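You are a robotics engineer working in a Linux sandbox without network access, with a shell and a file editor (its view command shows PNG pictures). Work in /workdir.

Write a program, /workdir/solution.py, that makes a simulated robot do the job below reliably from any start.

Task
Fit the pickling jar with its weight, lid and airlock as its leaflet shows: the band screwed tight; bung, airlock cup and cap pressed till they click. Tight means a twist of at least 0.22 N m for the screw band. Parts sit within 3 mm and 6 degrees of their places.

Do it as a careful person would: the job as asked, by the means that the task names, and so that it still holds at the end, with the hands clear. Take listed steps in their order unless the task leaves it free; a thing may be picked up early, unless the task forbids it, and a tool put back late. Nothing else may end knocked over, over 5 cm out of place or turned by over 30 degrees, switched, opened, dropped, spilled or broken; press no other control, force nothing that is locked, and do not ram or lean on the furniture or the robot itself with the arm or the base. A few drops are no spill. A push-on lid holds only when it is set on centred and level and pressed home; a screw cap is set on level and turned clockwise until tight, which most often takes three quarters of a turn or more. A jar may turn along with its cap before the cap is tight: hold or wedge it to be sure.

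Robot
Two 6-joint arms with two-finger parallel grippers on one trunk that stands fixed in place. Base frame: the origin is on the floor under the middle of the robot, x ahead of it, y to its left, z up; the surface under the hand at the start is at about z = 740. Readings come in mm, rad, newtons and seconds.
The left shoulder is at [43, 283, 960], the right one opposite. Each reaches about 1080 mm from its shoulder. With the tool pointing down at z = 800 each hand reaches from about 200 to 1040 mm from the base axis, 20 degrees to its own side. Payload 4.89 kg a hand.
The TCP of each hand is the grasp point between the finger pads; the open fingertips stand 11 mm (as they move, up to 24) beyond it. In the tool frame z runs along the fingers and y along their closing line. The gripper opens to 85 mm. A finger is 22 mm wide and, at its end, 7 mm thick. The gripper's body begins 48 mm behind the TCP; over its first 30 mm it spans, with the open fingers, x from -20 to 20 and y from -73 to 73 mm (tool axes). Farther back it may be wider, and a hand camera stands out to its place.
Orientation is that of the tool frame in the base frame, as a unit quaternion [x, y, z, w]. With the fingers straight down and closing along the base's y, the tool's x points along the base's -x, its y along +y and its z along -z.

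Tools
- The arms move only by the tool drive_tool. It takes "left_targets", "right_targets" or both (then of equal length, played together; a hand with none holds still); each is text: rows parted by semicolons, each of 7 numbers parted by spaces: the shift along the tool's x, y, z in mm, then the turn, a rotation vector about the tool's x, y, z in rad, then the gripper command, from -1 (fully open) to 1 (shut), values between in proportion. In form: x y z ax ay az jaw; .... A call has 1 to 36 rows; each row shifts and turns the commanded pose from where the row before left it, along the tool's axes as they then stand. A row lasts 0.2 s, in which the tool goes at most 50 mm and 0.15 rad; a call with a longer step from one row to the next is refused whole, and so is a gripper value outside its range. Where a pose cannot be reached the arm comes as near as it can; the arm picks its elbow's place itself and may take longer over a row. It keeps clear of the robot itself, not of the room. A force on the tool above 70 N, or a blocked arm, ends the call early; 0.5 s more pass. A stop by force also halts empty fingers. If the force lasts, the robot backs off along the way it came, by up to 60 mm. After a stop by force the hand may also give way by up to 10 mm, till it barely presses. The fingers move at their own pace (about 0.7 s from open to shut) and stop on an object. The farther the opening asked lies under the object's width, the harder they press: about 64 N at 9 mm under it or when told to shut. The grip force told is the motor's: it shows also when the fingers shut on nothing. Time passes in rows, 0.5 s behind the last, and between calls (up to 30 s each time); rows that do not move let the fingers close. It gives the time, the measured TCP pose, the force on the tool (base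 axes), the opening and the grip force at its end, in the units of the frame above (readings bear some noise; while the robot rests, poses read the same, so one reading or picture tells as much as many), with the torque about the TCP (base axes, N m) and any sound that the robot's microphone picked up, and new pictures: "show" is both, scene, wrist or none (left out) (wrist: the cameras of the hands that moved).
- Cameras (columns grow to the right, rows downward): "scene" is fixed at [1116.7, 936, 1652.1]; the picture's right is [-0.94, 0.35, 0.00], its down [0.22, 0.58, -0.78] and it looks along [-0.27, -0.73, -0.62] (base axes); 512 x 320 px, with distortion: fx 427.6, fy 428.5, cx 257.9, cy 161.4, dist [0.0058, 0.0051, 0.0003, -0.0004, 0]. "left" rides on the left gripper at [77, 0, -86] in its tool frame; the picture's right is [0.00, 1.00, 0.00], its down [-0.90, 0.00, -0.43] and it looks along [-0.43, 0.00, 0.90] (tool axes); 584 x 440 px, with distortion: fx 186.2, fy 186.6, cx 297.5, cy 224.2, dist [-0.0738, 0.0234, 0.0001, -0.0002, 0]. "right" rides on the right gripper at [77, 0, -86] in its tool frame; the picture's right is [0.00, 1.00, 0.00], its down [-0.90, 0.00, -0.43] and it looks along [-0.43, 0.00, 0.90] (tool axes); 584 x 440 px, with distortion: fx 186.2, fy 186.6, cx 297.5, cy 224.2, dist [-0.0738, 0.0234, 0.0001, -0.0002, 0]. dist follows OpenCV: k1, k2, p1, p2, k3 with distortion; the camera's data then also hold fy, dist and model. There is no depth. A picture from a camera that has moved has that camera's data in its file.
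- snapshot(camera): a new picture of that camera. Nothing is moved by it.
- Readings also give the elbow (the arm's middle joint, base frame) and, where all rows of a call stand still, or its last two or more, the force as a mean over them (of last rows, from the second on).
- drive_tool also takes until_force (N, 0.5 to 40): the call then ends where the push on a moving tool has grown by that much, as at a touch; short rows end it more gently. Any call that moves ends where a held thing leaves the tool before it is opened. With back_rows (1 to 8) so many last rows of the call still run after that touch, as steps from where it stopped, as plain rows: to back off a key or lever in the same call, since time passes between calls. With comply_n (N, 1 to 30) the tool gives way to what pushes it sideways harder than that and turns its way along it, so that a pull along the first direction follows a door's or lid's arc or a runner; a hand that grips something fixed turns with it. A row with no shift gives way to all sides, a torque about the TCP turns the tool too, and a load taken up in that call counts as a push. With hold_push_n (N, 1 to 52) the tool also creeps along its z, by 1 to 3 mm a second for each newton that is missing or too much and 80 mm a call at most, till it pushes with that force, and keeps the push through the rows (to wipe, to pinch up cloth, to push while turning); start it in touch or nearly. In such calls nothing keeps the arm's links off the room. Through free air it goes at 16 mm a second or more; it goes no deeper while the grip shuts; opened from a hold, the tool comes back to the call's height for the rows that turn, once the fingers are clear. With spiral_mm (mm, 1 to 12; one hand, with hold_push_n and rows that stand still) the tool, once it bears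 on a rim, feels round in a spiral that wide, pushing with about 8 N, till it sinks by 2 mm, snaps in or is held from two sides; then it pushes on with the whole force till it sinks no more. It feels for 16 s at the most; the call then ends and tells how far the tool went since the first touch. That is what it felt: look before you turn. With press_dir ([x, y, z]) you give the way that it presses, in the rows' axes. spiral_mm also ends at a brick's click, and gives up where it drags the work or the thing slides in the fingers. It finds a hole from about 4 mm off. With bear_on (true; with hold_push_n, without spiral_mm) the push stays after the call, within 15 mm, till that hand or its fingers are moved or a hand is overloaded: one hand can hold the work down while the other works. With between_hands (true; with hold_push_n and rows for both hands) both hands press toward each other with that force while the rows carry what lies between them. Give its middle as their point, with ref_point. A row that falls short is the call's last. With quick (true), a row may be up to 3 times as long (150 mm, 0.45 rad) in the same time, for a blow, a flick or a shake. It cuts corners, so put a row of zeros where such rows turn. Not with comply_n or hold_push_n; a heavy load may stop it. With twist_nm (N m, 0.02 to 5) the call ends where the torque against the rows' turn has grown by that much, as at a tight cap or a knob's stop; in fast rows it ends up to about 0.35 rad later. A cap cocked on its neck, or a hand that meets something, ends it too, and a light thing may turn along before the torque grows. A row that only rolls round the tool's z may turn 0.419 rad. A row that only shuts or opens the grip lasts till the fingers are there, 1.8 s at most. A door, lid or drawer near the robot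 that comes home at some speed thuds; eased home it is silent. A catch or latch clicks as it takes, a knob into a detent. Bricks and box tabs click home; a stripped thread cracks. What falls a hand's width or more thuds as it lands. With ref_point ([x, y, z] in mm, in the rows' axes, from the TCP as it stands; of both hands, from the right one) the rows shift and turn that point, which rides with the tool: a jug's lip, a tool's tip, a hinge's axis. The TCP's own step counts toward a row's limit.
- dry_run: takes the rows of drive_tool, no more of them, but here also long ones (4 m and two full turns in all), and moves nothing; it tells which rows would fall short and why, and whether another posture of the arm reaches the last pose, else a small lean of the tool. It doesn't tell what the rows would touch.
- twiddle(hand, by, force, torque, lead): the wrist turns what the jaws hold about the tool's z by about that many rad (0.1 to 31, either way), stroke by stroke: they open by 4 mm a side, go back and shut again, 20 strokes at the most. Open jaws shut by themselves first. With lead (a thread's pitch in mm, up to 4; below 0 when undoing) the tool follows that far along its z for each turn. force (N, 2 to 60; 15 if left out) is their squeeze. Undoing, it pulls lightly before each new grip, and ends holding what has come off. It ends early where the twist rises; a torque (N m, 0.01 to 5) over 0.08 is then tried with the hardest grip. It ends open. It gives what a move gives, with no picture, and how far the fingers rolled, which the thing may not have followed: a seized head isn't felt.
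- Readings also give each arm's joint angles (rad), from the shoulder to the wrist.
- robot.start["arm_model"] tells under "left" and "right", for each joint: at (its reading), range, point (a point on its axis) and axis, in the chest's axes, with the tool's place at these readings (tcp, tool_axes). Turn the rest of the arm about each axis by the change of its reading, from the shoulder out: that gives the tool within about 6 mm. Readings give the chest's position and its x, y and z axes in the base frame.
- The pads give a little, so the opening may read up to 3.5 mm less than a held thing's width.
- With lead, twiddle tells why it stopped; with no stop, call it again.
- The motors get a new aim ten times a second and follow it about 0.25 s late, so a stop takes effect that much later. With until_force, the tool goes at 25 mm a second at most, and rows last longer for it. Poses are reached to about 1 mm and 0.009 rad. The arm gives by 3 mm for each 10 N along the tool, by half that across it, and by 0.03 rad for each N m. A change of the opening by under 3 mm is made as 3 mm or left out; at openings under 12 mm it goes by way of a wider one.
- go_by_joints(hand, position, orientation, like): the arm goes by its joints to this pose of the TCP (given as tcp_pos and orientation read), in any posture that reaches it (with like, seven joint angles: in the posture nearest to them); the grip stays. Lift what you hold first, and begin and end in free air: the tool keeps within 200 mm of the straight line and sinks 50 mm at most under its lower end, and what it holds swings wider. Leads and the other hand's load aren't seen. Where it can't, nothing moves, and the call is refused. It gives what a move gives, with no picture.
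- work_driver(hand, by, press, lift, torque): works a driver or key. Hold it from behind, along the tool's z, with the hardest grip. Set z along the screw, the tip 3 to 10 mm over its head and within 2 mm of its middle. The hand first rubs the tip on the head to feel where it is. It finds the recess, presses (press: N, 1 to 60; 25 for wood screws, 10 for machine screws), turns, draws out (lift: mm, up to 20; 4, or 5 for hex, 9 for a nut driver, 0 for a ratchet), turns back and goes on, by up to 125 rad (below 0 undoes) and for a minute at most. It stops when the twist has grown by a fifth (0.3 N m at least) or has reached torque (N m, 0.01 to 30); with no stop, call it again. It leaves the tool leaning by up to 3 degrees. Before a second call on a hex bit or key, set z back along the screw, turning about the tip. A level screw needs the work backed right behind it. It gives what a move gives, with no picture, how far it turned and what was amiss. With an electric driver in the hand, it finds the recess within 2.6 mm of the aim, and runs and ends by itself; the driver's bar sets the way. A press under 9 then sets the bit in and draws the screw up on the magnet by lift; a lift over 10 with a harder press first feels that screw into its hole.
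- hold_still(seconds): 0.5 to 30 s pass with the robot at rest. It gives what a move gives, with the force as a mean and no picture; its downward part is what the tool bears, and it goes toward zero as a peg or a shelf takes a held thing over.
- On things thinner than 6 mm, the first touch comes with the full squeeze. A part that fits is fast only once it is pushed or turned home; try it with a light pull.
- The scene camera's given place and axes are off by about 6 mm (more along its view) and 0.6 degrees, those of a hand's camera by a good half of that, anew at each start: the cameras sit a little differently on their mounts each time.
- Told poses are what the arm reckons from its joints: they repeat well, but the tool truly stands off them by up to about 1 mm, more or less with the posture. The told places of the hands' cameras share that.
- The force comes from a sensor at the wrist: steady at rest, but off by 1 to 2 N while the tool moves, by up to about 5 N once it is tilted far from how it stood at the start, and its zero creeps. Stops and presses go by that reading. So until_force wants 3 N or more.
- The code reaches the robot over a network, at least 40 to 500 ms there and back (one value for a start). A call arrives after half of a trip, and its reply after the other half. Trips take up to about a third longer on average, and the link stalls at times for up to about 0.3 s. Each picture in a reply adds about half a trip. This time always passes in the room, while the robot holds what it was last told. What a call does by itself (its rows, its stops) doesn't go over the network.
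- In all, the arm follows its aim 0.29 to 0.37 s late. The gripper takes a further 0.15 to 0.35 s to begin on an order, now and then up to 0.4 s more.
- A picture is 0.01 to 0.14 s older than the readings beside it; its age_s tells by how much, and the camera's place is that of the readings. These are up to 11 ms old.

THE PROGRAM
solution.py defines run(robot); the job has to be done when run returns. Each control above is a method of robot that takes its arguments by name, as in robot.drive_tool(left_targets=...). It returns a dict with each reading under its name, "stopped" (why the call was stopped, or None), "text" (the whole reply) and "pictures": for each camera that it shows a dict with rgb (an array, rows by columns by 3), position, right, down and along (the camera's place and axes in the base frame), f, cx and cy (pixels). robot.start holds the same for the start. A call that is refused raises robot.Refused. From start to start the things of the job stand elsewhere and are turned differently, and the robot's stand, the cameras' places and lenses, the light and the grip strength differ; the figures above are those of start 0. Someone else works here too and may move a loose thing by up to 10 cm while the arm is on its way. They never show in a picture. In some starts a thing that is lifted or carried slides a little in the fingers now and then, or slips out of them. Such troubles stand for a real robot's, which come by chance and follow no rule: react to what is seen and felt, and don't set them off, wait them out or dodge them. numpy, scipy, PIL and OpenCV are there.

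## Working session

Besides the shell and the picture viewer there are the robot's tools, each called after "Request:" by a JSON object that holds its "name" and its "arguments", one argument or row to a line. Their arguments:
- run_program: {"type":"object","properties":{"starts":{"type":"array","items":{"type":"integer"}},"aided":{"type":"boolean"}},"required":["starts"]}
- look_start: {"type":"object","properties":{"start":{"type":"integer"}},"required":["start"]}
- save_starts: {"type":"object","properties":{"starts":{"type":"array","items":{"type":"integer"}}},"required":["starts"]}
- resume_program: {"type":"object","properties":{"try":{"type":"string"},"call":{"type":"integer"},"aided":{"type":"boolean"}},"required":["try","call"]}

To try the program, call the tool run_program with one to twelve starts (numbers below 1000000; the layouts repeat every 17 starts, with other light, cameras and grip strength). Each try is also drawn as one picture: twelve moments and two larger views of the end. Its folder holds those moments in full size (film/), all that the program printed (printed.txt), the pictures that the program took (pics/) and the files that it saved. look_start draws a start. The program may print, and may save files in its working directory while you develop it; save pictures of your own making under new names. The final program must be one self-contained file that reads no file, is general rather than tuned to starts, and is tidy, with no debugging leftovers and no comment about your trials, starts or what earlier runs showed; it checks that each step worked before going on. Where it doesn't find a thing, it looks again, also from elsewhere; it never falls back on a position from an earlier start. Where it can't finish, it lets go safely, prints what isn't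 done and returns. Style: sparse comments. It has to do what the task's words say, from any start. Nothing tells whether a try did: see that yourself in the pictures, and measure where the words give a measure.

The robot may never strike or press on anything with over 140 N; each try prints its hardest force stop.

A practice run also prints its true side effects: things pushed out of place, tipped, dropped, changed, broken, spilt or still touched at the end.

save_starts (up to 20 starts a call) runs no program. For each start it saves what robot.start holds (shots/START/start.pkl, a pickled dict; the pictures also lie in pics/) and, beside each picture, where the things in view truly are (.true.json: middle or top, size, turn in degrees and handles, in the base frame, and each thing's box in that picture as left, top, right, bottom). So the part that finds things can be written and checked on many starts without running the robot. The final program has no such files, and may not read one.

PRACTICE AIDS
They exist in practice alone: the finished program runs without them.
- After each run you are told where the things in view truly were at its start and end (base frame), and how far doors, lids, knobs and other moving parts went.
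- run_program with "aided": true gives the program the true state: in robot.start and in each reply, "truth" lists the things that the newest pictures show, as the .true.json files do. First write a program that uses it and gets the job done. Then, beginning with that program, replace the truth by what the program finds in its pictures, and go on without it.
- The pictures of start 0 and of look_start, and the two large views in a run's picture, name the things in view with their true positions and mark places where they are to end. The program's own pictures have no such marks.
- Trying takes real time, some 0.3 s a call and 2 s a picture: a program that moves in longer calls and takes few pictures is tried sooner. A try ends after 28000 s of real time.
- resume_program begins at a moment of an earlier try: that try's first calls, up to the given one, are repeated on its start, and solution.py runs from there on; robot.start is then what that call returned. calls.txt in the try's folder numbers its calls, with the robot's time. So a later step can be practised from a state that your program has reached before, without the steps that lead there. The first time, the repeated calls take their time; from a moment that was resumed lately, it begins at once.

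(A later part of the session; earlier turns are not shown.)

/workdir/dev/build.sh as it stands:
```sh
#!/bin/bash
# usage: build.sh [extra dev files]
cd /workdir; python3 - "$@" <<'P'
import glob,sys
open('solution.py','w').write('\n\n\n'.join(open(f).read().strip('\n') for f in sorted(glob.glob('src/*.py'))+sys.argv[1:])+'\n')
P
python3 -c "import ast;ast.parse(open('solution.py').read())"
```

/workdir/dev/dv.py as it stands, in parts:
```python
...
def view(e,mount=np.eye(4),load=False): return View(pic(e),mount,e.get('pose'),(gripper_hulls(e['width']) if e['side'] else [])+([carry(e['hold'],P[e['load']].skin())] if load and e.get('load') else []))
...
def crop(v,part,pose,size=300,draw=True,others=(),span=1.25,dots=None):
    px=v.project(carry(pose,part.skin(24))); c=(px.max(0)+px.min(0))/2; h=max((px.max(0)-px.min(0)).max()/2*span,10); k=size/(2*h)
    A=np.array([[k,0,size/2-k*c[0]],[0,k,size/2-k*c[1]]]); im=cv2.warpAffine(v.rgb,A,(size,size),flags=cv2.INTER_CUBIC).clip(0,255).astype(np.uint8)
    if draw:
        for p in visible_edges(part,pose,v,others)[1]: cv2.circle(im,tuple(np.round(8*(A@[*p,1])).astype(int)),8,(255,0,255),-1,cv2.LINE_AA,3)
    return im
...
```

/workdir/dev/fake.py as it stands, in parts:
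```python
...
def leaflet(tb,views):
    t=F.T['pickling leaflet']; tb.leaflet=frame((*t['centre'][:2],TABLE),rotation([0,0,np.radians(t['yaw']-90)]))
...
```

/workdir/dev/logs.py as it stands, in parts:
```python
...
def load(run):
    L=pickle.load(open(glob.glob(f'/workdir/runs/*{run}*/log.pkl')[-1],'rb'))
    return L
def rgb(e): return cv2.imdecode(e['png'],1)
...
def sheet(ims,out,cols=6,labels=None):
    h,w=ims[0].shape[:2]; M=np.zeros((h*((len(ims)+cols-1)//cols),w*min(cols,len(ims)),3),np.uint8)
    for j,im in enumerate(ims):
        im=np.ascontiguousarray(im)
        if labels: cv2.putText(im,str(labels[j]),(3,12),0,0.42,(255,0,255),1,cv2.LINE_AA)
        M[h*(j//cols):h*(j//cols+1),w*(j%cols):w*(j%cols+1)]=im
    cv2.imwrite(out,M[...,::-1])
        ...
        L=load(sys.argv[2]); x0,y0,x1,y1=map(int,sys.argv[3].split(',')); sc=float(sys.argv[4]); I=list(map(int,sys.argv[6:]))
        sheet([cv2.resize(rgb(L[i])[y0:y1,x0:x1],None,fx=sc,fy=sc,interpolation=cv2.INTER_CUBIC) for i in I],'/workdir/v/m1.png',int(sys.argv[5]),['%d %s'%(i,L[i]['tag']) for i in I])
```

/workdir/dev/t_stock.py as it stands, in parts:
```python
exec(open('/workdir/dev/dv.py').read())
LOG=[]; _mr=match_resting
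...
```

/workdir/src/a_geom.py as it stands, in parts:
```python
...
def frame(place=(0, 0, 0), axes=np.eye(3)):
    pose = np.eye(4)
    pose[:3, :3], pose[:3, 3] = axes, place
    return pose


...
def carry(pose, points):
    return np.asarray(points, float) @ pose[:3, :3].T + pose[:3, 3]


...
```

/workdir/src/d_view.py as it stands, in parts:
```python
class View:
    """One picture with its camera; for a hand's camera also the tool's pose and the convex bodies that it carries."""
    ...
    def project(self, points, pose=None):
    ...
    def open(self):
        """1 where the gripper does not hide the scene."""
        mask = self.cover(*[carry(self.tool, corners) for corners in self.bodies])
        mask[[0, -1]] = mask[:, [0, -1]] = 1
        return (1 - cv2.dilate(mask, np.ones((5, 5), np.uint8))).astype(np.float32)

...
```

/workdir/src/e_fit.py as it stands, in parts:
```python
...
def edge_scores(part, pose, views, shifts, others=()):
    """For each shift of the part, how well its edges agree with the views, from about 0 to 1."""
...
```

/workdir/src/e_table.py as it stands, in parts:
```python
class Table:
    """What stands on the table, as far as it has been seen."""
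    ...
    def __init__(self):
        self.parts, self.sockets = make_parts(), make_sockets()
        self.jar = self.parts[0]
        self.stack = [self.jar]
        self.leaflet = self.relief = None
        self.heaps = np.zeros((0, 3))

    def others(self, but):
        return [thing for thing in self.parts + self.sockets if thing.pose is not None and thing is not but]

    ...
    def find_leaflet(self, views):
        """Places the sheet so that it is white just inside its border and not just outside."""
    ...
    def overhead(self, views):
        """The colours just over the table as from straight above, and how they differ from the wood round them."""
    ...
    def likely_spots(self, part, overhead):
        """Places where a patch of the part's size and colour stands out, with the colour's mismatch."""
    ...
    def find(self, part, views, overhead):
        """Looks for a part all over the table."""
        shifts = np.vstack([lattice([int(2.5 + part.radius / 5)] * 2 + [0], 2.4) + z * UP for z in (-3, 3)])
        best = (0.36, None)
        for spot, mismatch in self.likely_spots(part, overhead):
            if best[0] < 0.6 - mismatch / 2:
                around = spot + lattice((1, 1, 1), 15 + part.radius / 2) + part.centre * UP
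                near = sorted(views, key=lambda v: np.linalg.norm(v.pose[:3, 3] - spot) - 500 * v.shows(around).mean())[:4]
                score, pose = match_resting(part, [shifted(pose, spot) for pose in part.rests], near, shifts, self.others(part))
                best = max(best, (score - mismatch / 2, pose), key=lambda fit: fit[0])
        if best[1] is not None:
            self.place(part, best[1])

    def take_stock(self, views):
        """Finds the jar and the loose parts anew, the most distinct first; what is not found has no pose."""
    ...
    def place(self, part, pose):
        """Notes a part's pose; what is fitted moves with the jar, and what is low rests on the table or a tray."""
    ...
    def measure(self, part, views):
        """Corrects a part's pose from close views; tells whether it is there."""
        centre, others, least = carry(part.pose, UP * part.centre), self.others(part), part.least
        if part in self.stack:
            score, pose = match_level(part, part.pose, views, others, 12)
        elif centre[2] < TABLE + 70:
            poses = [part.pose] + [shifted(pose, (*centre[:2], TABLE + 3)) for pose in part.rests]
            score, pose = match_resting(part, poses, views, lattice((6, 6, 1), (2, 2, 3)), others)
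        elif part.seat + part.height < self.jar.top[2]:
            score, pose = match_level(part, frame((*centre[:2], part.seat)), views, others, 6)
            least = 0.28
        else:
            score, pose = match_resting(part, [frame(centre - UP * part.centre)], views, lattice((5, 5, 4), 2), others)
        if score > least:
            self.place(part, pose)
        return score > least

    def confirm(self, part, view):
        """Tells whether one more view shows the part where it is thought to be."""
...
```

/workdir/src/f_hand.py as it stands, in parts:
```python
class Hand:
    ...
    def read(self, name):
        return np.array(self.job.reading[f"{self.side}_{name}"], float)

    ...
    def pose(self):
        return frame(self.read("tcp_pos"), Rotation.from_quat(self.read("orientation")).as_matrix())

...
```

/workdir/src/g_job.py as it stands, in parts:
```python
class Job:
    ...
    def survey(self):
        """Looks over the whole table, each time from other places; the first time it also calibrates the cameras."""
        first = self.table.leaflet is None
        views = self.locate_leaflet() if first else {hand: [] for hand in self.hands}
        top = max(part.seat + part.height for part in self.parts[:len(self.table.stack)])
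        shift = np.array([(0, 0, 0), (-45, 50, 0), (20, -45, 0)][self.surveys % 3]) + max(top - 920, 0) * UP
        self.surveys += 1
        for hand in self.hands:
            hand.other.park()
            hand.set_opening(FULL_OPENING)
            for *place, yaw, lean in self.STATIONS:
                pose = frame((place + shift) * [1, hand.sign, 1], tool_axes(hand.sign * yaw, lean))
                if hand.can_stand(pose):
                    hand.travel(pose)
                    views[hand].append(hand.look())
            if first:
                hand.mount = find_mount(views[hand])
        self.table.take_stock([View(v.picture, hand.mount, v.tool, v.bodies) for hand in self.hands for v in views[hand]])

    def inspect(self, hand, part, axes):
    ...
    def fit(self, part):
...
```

```bash
cd /workdir && grep -v '^  c.*move<travel' runs/015_start307/log.txt | cut -c1-170 | grep -v 'survey$' | head -120
```

```text
  c1 1.6 l move<locate_leaflet<survey [ 527.   190.6 1080.1] F [-0.1  0.1  0.1] T0.00 w85.1/0 q0.20  
  c2 3.5 l move<locate_leaflet<survey [ 719.6  329.5 1090.5] F [ 0.1 -0.6  0. ] T0.00 w85.1/0 q-0.07  
P1 c3 3.5 l high  
  c4 5.2 l move<locate_leaflet<survey [ 860.6  330.8 1079.8] F [0.2 0.9 0. ] T-0.03 w85.1/0 q-0.06  
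P2 c5 5.2 l high  
  c6 6.1 r move<locate_leaflet<survey [ 525.2 -195.8 1103.3] F [0.2 0.  0. ] T0.01 w85.1/0 q0.19  
  c7 8.0 r move<locate_leaflet<survey [ 720.3 -330.3 1090.8] F [-0.5 -0.5 -0.1] T0.00 w85.1/0 q-0.07  
P3 c8 8.0 r high  
  c9 9.5 r move<locate_leaflet<survey [ 859.1 -329.3 1079.6] F [ 0.3  0.7 -0.1] T-0.01 w85.1/0 q-0.06  
P4 c10 9.5 r high  
  c12 14.3 l set_opening<survey [ 860.5  330.6 1080.1] F [0.2 1.3 0.3] T-0.05 w85.1/0 q-0.06  
P5 c14 18.8 l survey  
P6 c16 21.4 l survey  
P7 c18 23.9 l survey  
P8 c20 26.5 l survey  
P9 c22 29.1 l survey  
P10 c24 33.7 l survey  
P11 c26 35.8 l survey  
P12 c28 38.4 l survey  
   mount [0.8 0.5 0.7] [-1.9  2.2 -3.2]
  c30 43.3 r set_opening<survey [ 519.9 -518.9 1088.4] F [ 0.  -0.5 -0.1] T0.00 w85.1/0 q-0.50  
P13 c32 48.5 r survey  
P14 c34 51.0 r survey  
P15 c36 53.7 r survey  
P16 c38 56.3 r survey  
P17 c40 58.9 r survey  
P18 c42 63.4 r survey  
P19 c44 65.6 r survey  
P20 c46 68.2 r survey  
   mount [-0.6  1.4  6.2] [ 6.1  0.5 -1. ]
   stock jar None
   stock follower [ 787.3 -213.3  766.2] tilt 0 ERR [-0.7 -0.3  0.2] 0
   stock weight [ 676.2 -352.9  759. ] tilt 0 ERR [-0.8 -0.9  0. ] 0
   stock lid [ 672.1 -233.6  756.5] tilt 0 ERR [-0.9 -0.6  0.5] 0
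   stock band [ 766.3 -327.5  754. ] tilt 0 ERR [-0.7 -0.5  0. ] 0
   stock bung [705.7  96.7 756.4] tilt 0 ERR [-0.3 -0.3  0.4] 0
   stock cup [ 565.5 -223.2  768.5] tilt 0 ERR [-149.5 -406.2    5.5] -90
   stock bell [640.8  75.3 766.2] tilt 0 ERR [-0.2 -0.7  0.2] 0
   stock cap [869.1 173.  746.4] tilt 0 ERR [ 0.1 -0.   0.4] 0
Trying again: the jar is not in sight.
  c47 91.2 r shift<let_go [ 780.7 -410.3  994.4] F [-0.2 -0.4 -0.7] T0.00 w85.1/0 q-0.17  
  c49 94.7 l set_opening<survey<search [ 519.3  519.4 1089.8] F [-0.1  0.9 -0.4] T-0.01 w85.1/0 q-0.50  
P21 c51 100.1 l survey  
P22 c53 102.7 l survey  
P23 c55 105.3 l survey  
P24 c57 107.8 l survey  
P25 c59 110.4 l survey  
P26 c61 115.1 l survey  
P27 c63 117.1 l survey  
P28 c65 119.7 l survey  
  c67 122.9 r set_opening<survey<search [ 520.2 -519.7 1089.9] F [-0.5 -0.3 -0.1] T0.02 w85.1/0 q-0.50  
P29 c69 128.0 r survey  
P30 c71 130.6 r survey  
P31 c73 133.2 r survey  
P32 c75 135.7 r survey  
P33 c77 138.3 r survey  
P34 c79 142.9 r survey  
P35 c81 144.9 r survey  
P36 c83 147.5 r survey  
   stock jar [681.1 -64.4 807.5] tilt 0 ERR [-0.9 -0.4  0.5] 0
   stock follower [ 787.6 -213.1  766.2] tilt 0 ERR [-0.4 -0.1  0.2] 0
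   stock weight [ 676.3 -353.   759. ] tilt 0 ERR [-0.7 -1.   0. ] 0
   stock lid [ 672.1 -233.6  756.5] tilt 0 ERR [-0.9 -0.6  0.5] 0
   stock band [ 766.6 -327.5  754. ] tilt 0 ERR [-0.4 -0.5  0. ] 0
   stock bung [705.8  96.6 756.4] tilt 0 ERR [-0.2 -0.4  0.4] 0
   stock cup [713.6 182.4 763. ] tilt 90 ERR [-1.4 -0.6  0. ] -0
   stock bell [640.6  75.1 766.2] tilt 0 ERR [-0.4 -0.9  0.2] 0
   stock cap [869.3 172.7 746.4] tilt 0 ERR [ 0.3 -0.3  0.4] 0
  c84 175.9 r set_opening<reach_for<grasp [ 734.2 -459.1  948.2] F [-0.2  0.2 -0.3] T0.00 w16.0/0 q-0.26  
P37 c86 178.8 r inspect follower ([788.0, -213.0, 766.0], 0, [746.0, 787.0]) 
P38 c88 180.2 r inspect follower ([788.0, -213.0, 766.0], 0, [746.0, 787.0]) 
   M measure follower 0.81 [ 787.5 -213.3  767.3] tilt 0 ERR [-0.5 -0.3  1.3] 0
   M find_sockets wide socket 0.17 [ 808.8 -193.6  753.8] tilt 0
   M find_sockets tall socket 0.32 [ 775.1 -216.7  752.1] tilt 0
  c90 185.3 r grasp<pick<fetch [ 787.5 -214.   814.9] F [-0.1 -0.3  0.5] T0.01 w16.0/0 q-0.25  
P39 c91 185.3 r approach follower ([788.0, -213.0, 766.0], 0, [746.0, 787.0]) 
   M confirm follower 0.77 [ 788.  -213.   766.2] tilt 0 ERR [ 0.  -0.   0.2] 0
  c92 187.4 r grasp<pick<fetch [ 787.3 -212.8  800.4] F [-0.5 -0.3  0. ] T0.02 w16.0/0 q-0.25  
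  c93 188.3 r move<settle<grasp [ 787.1 -213.5  800.8] F [-0.2 -0.2  0. ] T0.01 w16.0/0 q-0.25  
  c94 189.2 r move<settle<grasp [ 788.4 -213.2  800.7] F [-0.2 -0.2 -0.2] T0.01 w16.0/0 q-0.25  
  c95 190.0 r move<settle<grasp [ 787.  -213.3  799.6] F [-0.3 -0.2 -0.1] T0.00 w16.0/0 q-0.25  
  c96 190.9 r move<settle<grasp [ 787.2 -213.4  800.8] F [ 0.  -0.1 -0.4] T0.01 w16.0/0 q-0.25  
  c97 192.3 r set_opening<grasp<pick [ 787.2 -213.4  800.8] F [ 0.   0.  -0.4] T0.01 w10.1/64 q-0.25  
P40 c98 192.3 r held follower ([788.0, -213.0, 767.0], 0, [746.0, 787.0]) 
   M confirm follower 0.86 [ 788.  -213.2  766.2] tilt 0 ERR [ 0.  -0.2 -0.8] 0
  c99 194.0 r move<pick<fetch [ 787.  -213.5  845.6] F [-0.1  0.1 -0.9] T0.00 w10.1/64 q-0.25  
P41 c101 197.2 r inspect jar ([682.0, -64.0, 807.0], 0, [740.0, 875.0]) 
P42 c103 198.7 r inspect jar ([682.0, -64.0, 807.0], 0, [740.0, 875.0]) 
   M measure jar 0.75 [681.3 -64.5 807.5] tilt 0 ERR [-0.7 -0.5  0.5] 0
  c105 201.3 r move<set_on [680.9 -64.3 941.7] F [0.  0.2 0. ] T0.01 w10.1/65 q-0.19  
P43 c106 201.3 r over follower ([682.0, -64.0, 907.0], 0, [887.0, 928.0]) 
   drift 0.24 [681.2 -64.2 907.1] tilt 0 ERR [-0.8 -0.2  0.1] 0
  c107 202.3 r move<settle<set_on [680.9 -64.4 934.7] F [-0.1  0.  -0.2] T0.00 w10.1/65 q-0.18  
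  c108 209.8 r shift<set_on [681.6 -64.6 886.7] F [-0.1 -0.2  0. ] T0.01 w10.1/65 q-0.18 stopped in row 34 (right hand): the forc 
  c109 211.0 r set_opening<release<set_on [681.6 -64.6 886.7] F [ 0.  -0.2 -0.2] T0.01 w16.3/0 q-0.18  
  c110 212.3 r move<release<set_on [681.  -64.9 919.6] F [-0.4  0.3 -1. ] T0.01 w16.3/0 q-0.18  
FITTED follower 212.3
  c111 213.9 r set_opening<reach_for<grasp [681.  -64.9 919.6] F [-0.2 -0.2 -0.4] T0.01 w53.2/0 q-0.18  
P44 c113 217.1 r inspect weight ([677.0, -352.0, 759.0], 0, [746.0, 772.0]) 
P45 c115 218.5 r inspect weight ([677.0, -352.0, 759.0], 0, [746.0, 772.0]) 
   M measure weight 0.67 [ 676.8 -352.5  757.8] tilt 0 ERR [-0.2 -0.5 -1.2] 0
   M find_sockets wide socket 0.22 [ 633.8 -364.8  753.8] tilt 0
   M find_sockets tall socket 0.16 [ 636.4 -363.7  754.1] tilt 0
  c117 223.3 r grasp<pick<fetch [ 676.7 -352.5  799.2] F [-0.3  0.2  0.1] T0.02 w53.2/0 q-0.11  
P46 c118 223.3 r approach weight ([677.0, -352.0, 759.0], 0, [746.0, 772.0]) 
   M confirm weight 0.64 [ 676.2 -352.8  759. ] tilt 0 ERR [-0.8 -0.8  0. ] 0
  c119 225.4 r grasp<pick<fetch [ 677.3 -352.4  785.2] F [ 0.5 -0.1  0.2] T0.01 w53.2/0 q-0.11  
  c120 226.3 r move<settle<grasp [ 676.9 -353.3  785.1] F [ 0.4 -0.4  0. ] T0.02 w53.2/0 q-0.11  
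  c121 227.2 r move<settle<grasp [ 676.4 -352.1  785.2] F [ 0.2 -0.1 -0.4] T0.01 w53.2/0 q-0.11  
  c122 228.0 r move<settle<grasp [ 677.1 -352.4  785.1] F [-0.1  0.5 -0.3] T0.02 w53.2/0 q-0.11  
  c123 229.9 r set_opening<grasp<pick [ 677.1 -352.5  785.3] F [-0.1 -0.1 -0.5] T0.02 w41.2/58 q-0.11  
P47 c124 229.9 r held weight ([677.0, -352.0, 759.0], 0, [746.0, 772.0]) 
   M confirm weight 0.57 [ 676.9 -352.7  759. ] tilt 0 ERR [-0.1 -0.7  0. ] 0
  c125 231.5 r move<pick<fetch [ 676.4 -352.4  830.1] F [ 0.2 -0.4 -1.9] T0.00 w41.2/58 q-0.11  
CAPPED
```

```bash
cd /workdir && export OMP_NUM_THREADS=1 OPENBLAS_NUM_THREADS=1 && cat > /tmp/j1.py <<'E'
exec(open('/workdir/dev/dv.py').read())
LOG=[]; _mr=match_resting
def match_resting(part,*a):
    r=_mr(part,*a); print(part.name,round(r[0],2),r[1][:3,3],round(edge_scores(part,r[1],a[1],np.zeros((1,3)))[0],2)); return r
L=load('015_start307'); M={e['side']:e['mount'] for e in L[21:37]}
tb=Table(); tb.find_leaflet([view(e) for e in L[:5]])
W=[view(e,M[e['side']]) for e in L[1:21]]
ov=tb.overhead(W)
print([(s[:2],round(m,2)) for s,m in tb.likely_spots(tb.jar,ov)])
tb.find(tb.jar,W,ov)
c=ov[0]; im=np.stack([c[...,0]+c[...,2],c[...,2],c[...,1]+c[...,2]],-1); im=(np.exp(im)*120).clip(0,255).astype(np.uint8)
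tp=frame((682,-64,740))
ims=[crop(v,tb.jar,tp,250,False) for v in sorted(W,key=lambda v: np.linalg.norm(v.pose[:3,3]-tp[:3,3]))[:8]]
sheet(ims,'/workdir/v/m1.png',4); cv2.imwrite('/workdir/v/m2.png',cv2.resize(im[::-1,::-1,::-1],None,fx=2,fy=2))
a=cv2.imread('/workdir/v/m1.png'); b=cv2.imread('/workdir/v/m2.png'); cv2.imwrite('/workdir/v/m1.png',np.vstack([a,cv2.resize(b,(1000,540))]))
E
python3 /tmp/j1.py
```

```text
[(array([ 786., -237.]), np.float64(0.04)), (array([ 768., -207.]), np.float64(0.07)), (array([657., -30.]), np.float64(0.07)), (array([ 570., -108.]), np.float64(0.26)), (array([567., -81.]), np.float64(0.26)), (array([ 570., -273.]), np.float64(0.27)), (array([ 582., -174.]), np.float64(0.28)), (array([ 663., -465.]), np.float64(0.22))]
jar 0.09 [ 759.28 -223.31  746.26] 0.09
jar 0.1 [ 750.08 -228.2   746.91] 0.1
jar 0.31 [680.92 -56.3  746.45] 0.31
jar 0.12 [ 575.56 -125.74  740.59] 0.12
jar 0.12 [572.35 -71.55 741.4 ] 0.12
jar 0.19 [ 541.93 -246.66  746.49] 0.19
jar 0.09 [ 575.49 -202.15  740.65] 0.09
jar 0.2 [ 690.34 -493.17  747.47] 0.2
```

View /workdir/v/m1.png

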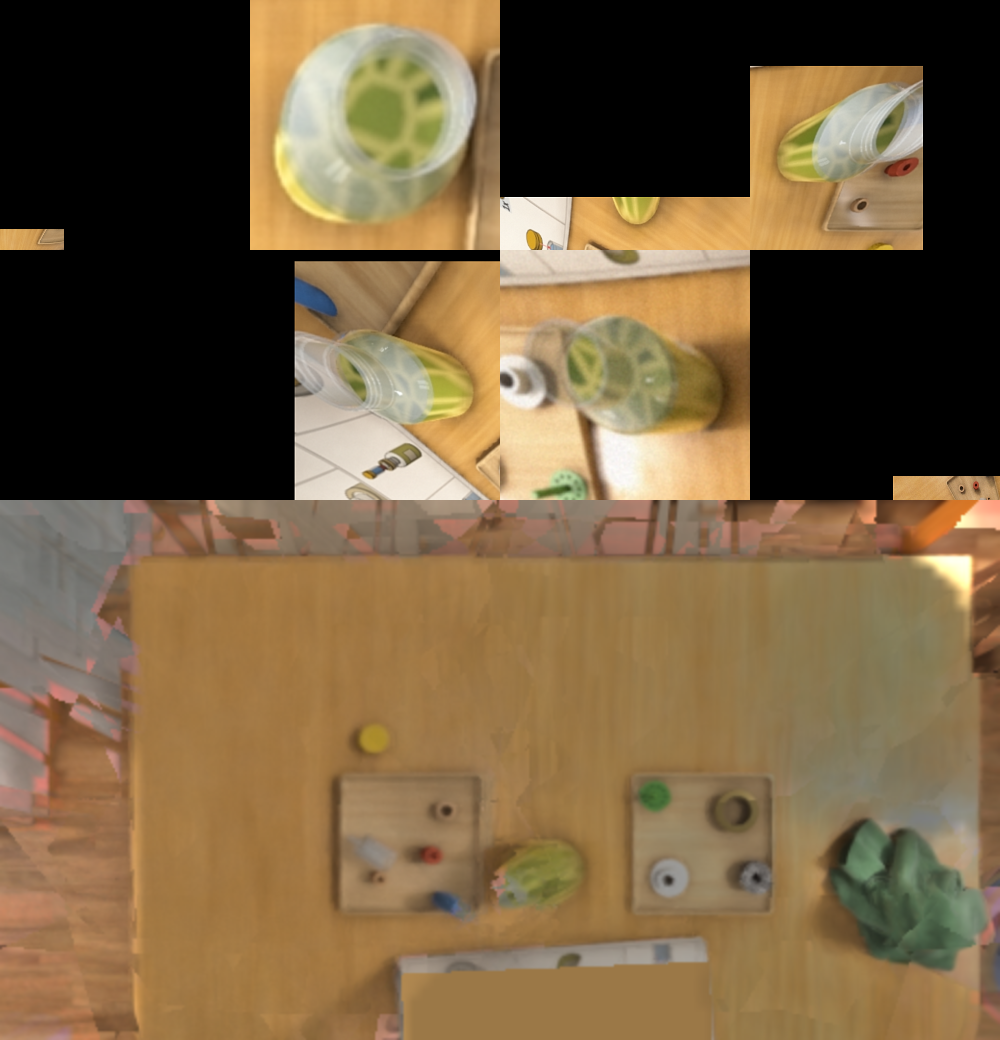

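```bash
cd /workdir && export OMP_NUM_THREADS=1 OPENBLAS_NUM_THREADS=1 && sed -i 's|int(2.5 + part.radius / 5)|int(3 + part.radius ** 2 / 100)|' src/e_table.py && cat > /tmp/j1.py <<'E'
exec(open('/workdir/dev/dv.py').read())
LOG=[]; _mr=match_resting
def match_resting(part,*a):
    r=_mr(part,*a)
    if part.name in('jar','cup'): print(part.name,round(r[0],2),r[1][:3,3],r[1][2,2].round(1),round(edge_scores(part,r[1],a[1],np.zeros((1,3)))[0],2))
    return r
_ls=Table.likely_spots
def ls(tb,part,ov):
    r=_ls(tb,part,ov)
    if part.name=='cup': print([(s[:2].tolist(),float(round(m,2))) for s,m in r])
    return r
Table.likely_spots=ls
L=load('015_start307'); M={e['side']:e['mount'] for e in L[21:37]}
tb=Table(); tb.find_leaflet([view(e) for e in L[:5]]); print(tb.leaflet)
W=[view(e,M[e['side']]) for e in L[1:21]]
tb.take_stock(W)
E
python3 /tmp/j1.py
```

```text
[[  1.    -0.04   0.   458.  ]
 [  0.04   1.     0.   -80.  ]
 [  0.     0.     1.   740.  ]
 [  0.     0.     0.     1.  ]]
jar 0.12 [ 760.43 -286.26  742.43] 1.0 0.12
jar 0.1 [ 750.08 -228.2   746.91] 1.0 0.1
jar 0.64 [681.25 -64.5  740.29] 1.0 0.64
[([570.0, -210.0], 0.01), ([573.0, -240.0], 0.02), ([708.0, 174.0], 0.06), ([573.0, -264.0], 0.06), ([570.0, -171.0], 0.06), ([564.0, -63.0], 0.08), ([627.0, 54.0], 0.14), ([555.0, 84.0], 0.15)]
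cup 0.51 [ 565.52 -223.17  735.34] 1.0 0.51
cup 0.35 [ 566.28 -218.11  755.08] -0.1 0.35
cup 0.44 [730.26 210.69 756.76] 0.0 0.44
cup 0.35 [ 566.28 -218.11  755.08] -0.1 0.35
cup 0.19 [ 565.33 -191.98  762.93] 0.0 0.19
cup 0.24 [572.38 -87.51 763.44] -0.0 0.24
cup 0.16 [627.    30.75 753.13] 0.0 0.18
cup 0.21 [564.48  71.86 744.09] 1.0 0.21
```

```bash
cd /workdir && export OMP_NUM_THREADS=1 OPENBLAS_NUM_THREADS=1 && cat > /tmp/j2.py <<'E'
exec(open('/workdir/dev/dv.py').read())
L=load('015_start307'); M={e['side']:e['mount'] for e in L[21:37]}
tb=Table(); V=[view(e) for e in L[:5]]; tb.find_leaflet(V); print(tb.leaflet[:2,3],L[20]['all']['pickling leaflet'])
ims=[]
for v in V[1:]:
    im=v.rgb.astype(np.uint8).copy()
    pts=np.array([(x,y,z) for x,z in tb.LEAFLET for y in(-210,210)])
    for a,b in((0,1),(0,2),(1,3),(2,3),(2,4),(3,5)):
        for p in v.project(carry(tb.leaflet,np.linspace(pts[a],pts[b],30))): cv2.circle(im,tuple(p.astype(int)),1,(255,0,255),-1)
    ims.append(cv2.resize(im,None,fx=.8,fy=.8))
sheet(ims,'/workdir/v/m1.png',2)
W=[view(e,M[e['side']]) for e in L[1:21]]; t=time.time(); tb.find_leaflet(W); print(tb.leaflet[:2,3],time.time()-t)
E
python3 /tmp/j2.py
```

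```text
[458. -80.] {'name': 'pickling leaflet', 'centre': [475.0, -79.0, 873.0], 'size': [420.0, 193.0, 265.0], 'yaw': 94.0, 'tilt': 0, 'foot_top_z': [740.0, 1005.0]}
[472. -82.] 4.177304029464722
```

View /workdir/v/m1.png

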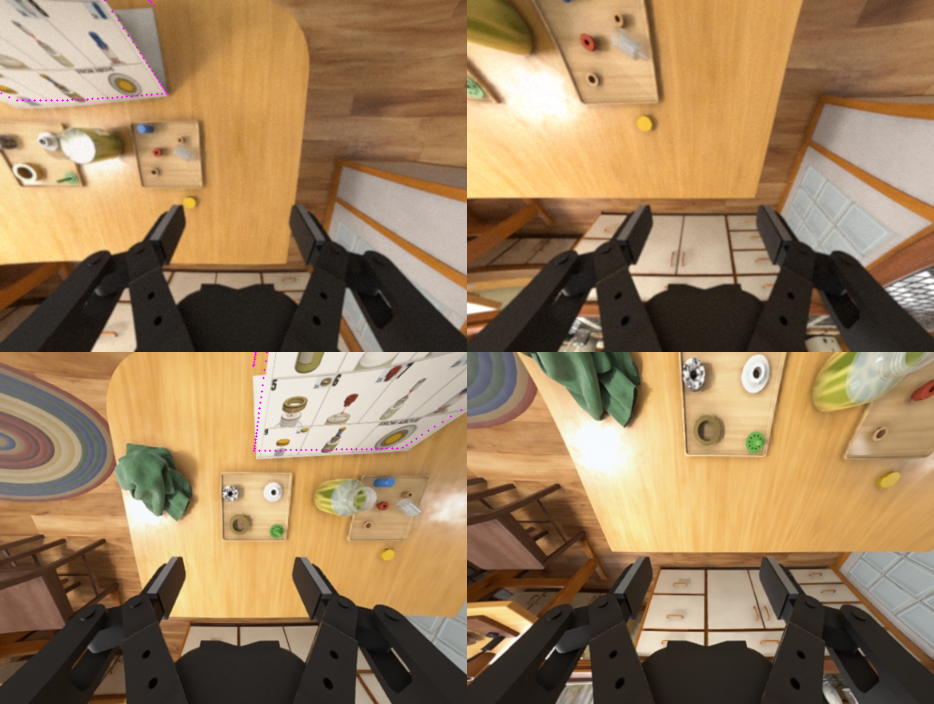

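```bash
cd /workdir && python3 - <<'E'
import re
def sub(f,a,b):
    s=open(f).read(); assert a in s,(f,a); open(f,'w').write(s.replace(a,b))
sub('src/g_job.py',"""        self.table.take_stock([View(v.picture, hand.mount, v.tool, v.bodies) for hand in self.hands for v in views[hand]])
""","""        views = [View(v.picture, hand.mount, v.tool, v.bodies) for hand in self.hands for v in views[hand]]
        if first:
            self.table.find_leaflet(views)
        self.table.take_stock(views)
""")
sub('src/e_table.py',"""        self.heaps = np.zeros((0, 3))

    def others""","""        self.heaps = np.zeros((0, 3))
        self.sought_in_vain = {part: [] for part in self.parts}

    def others""")
sub('src/e_table.py',"""                best = max(best, (score - mismatch / 2, pose), key=lambda fit: fit[0])
""","""                score -= 0.08 * sum(np.linalg.norm(pose[:3, 3] - place) < 15 for place in self.sought_in_vain[part])
                best = max(best, (score - mismatch / 2, pose), key=lambda fit: fit[0])
""")
sub('src/e_table.py',"""        if score > least:
            self.place(part, pose)
        return""","""        if score > least:
            self.place(part, pose)
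        else:
            self.sought_in_vain[part].append(part.pose[:3, 3])
        return""")
E
dev/build.sh dev/aid2.py
```

```text
(no output)
```

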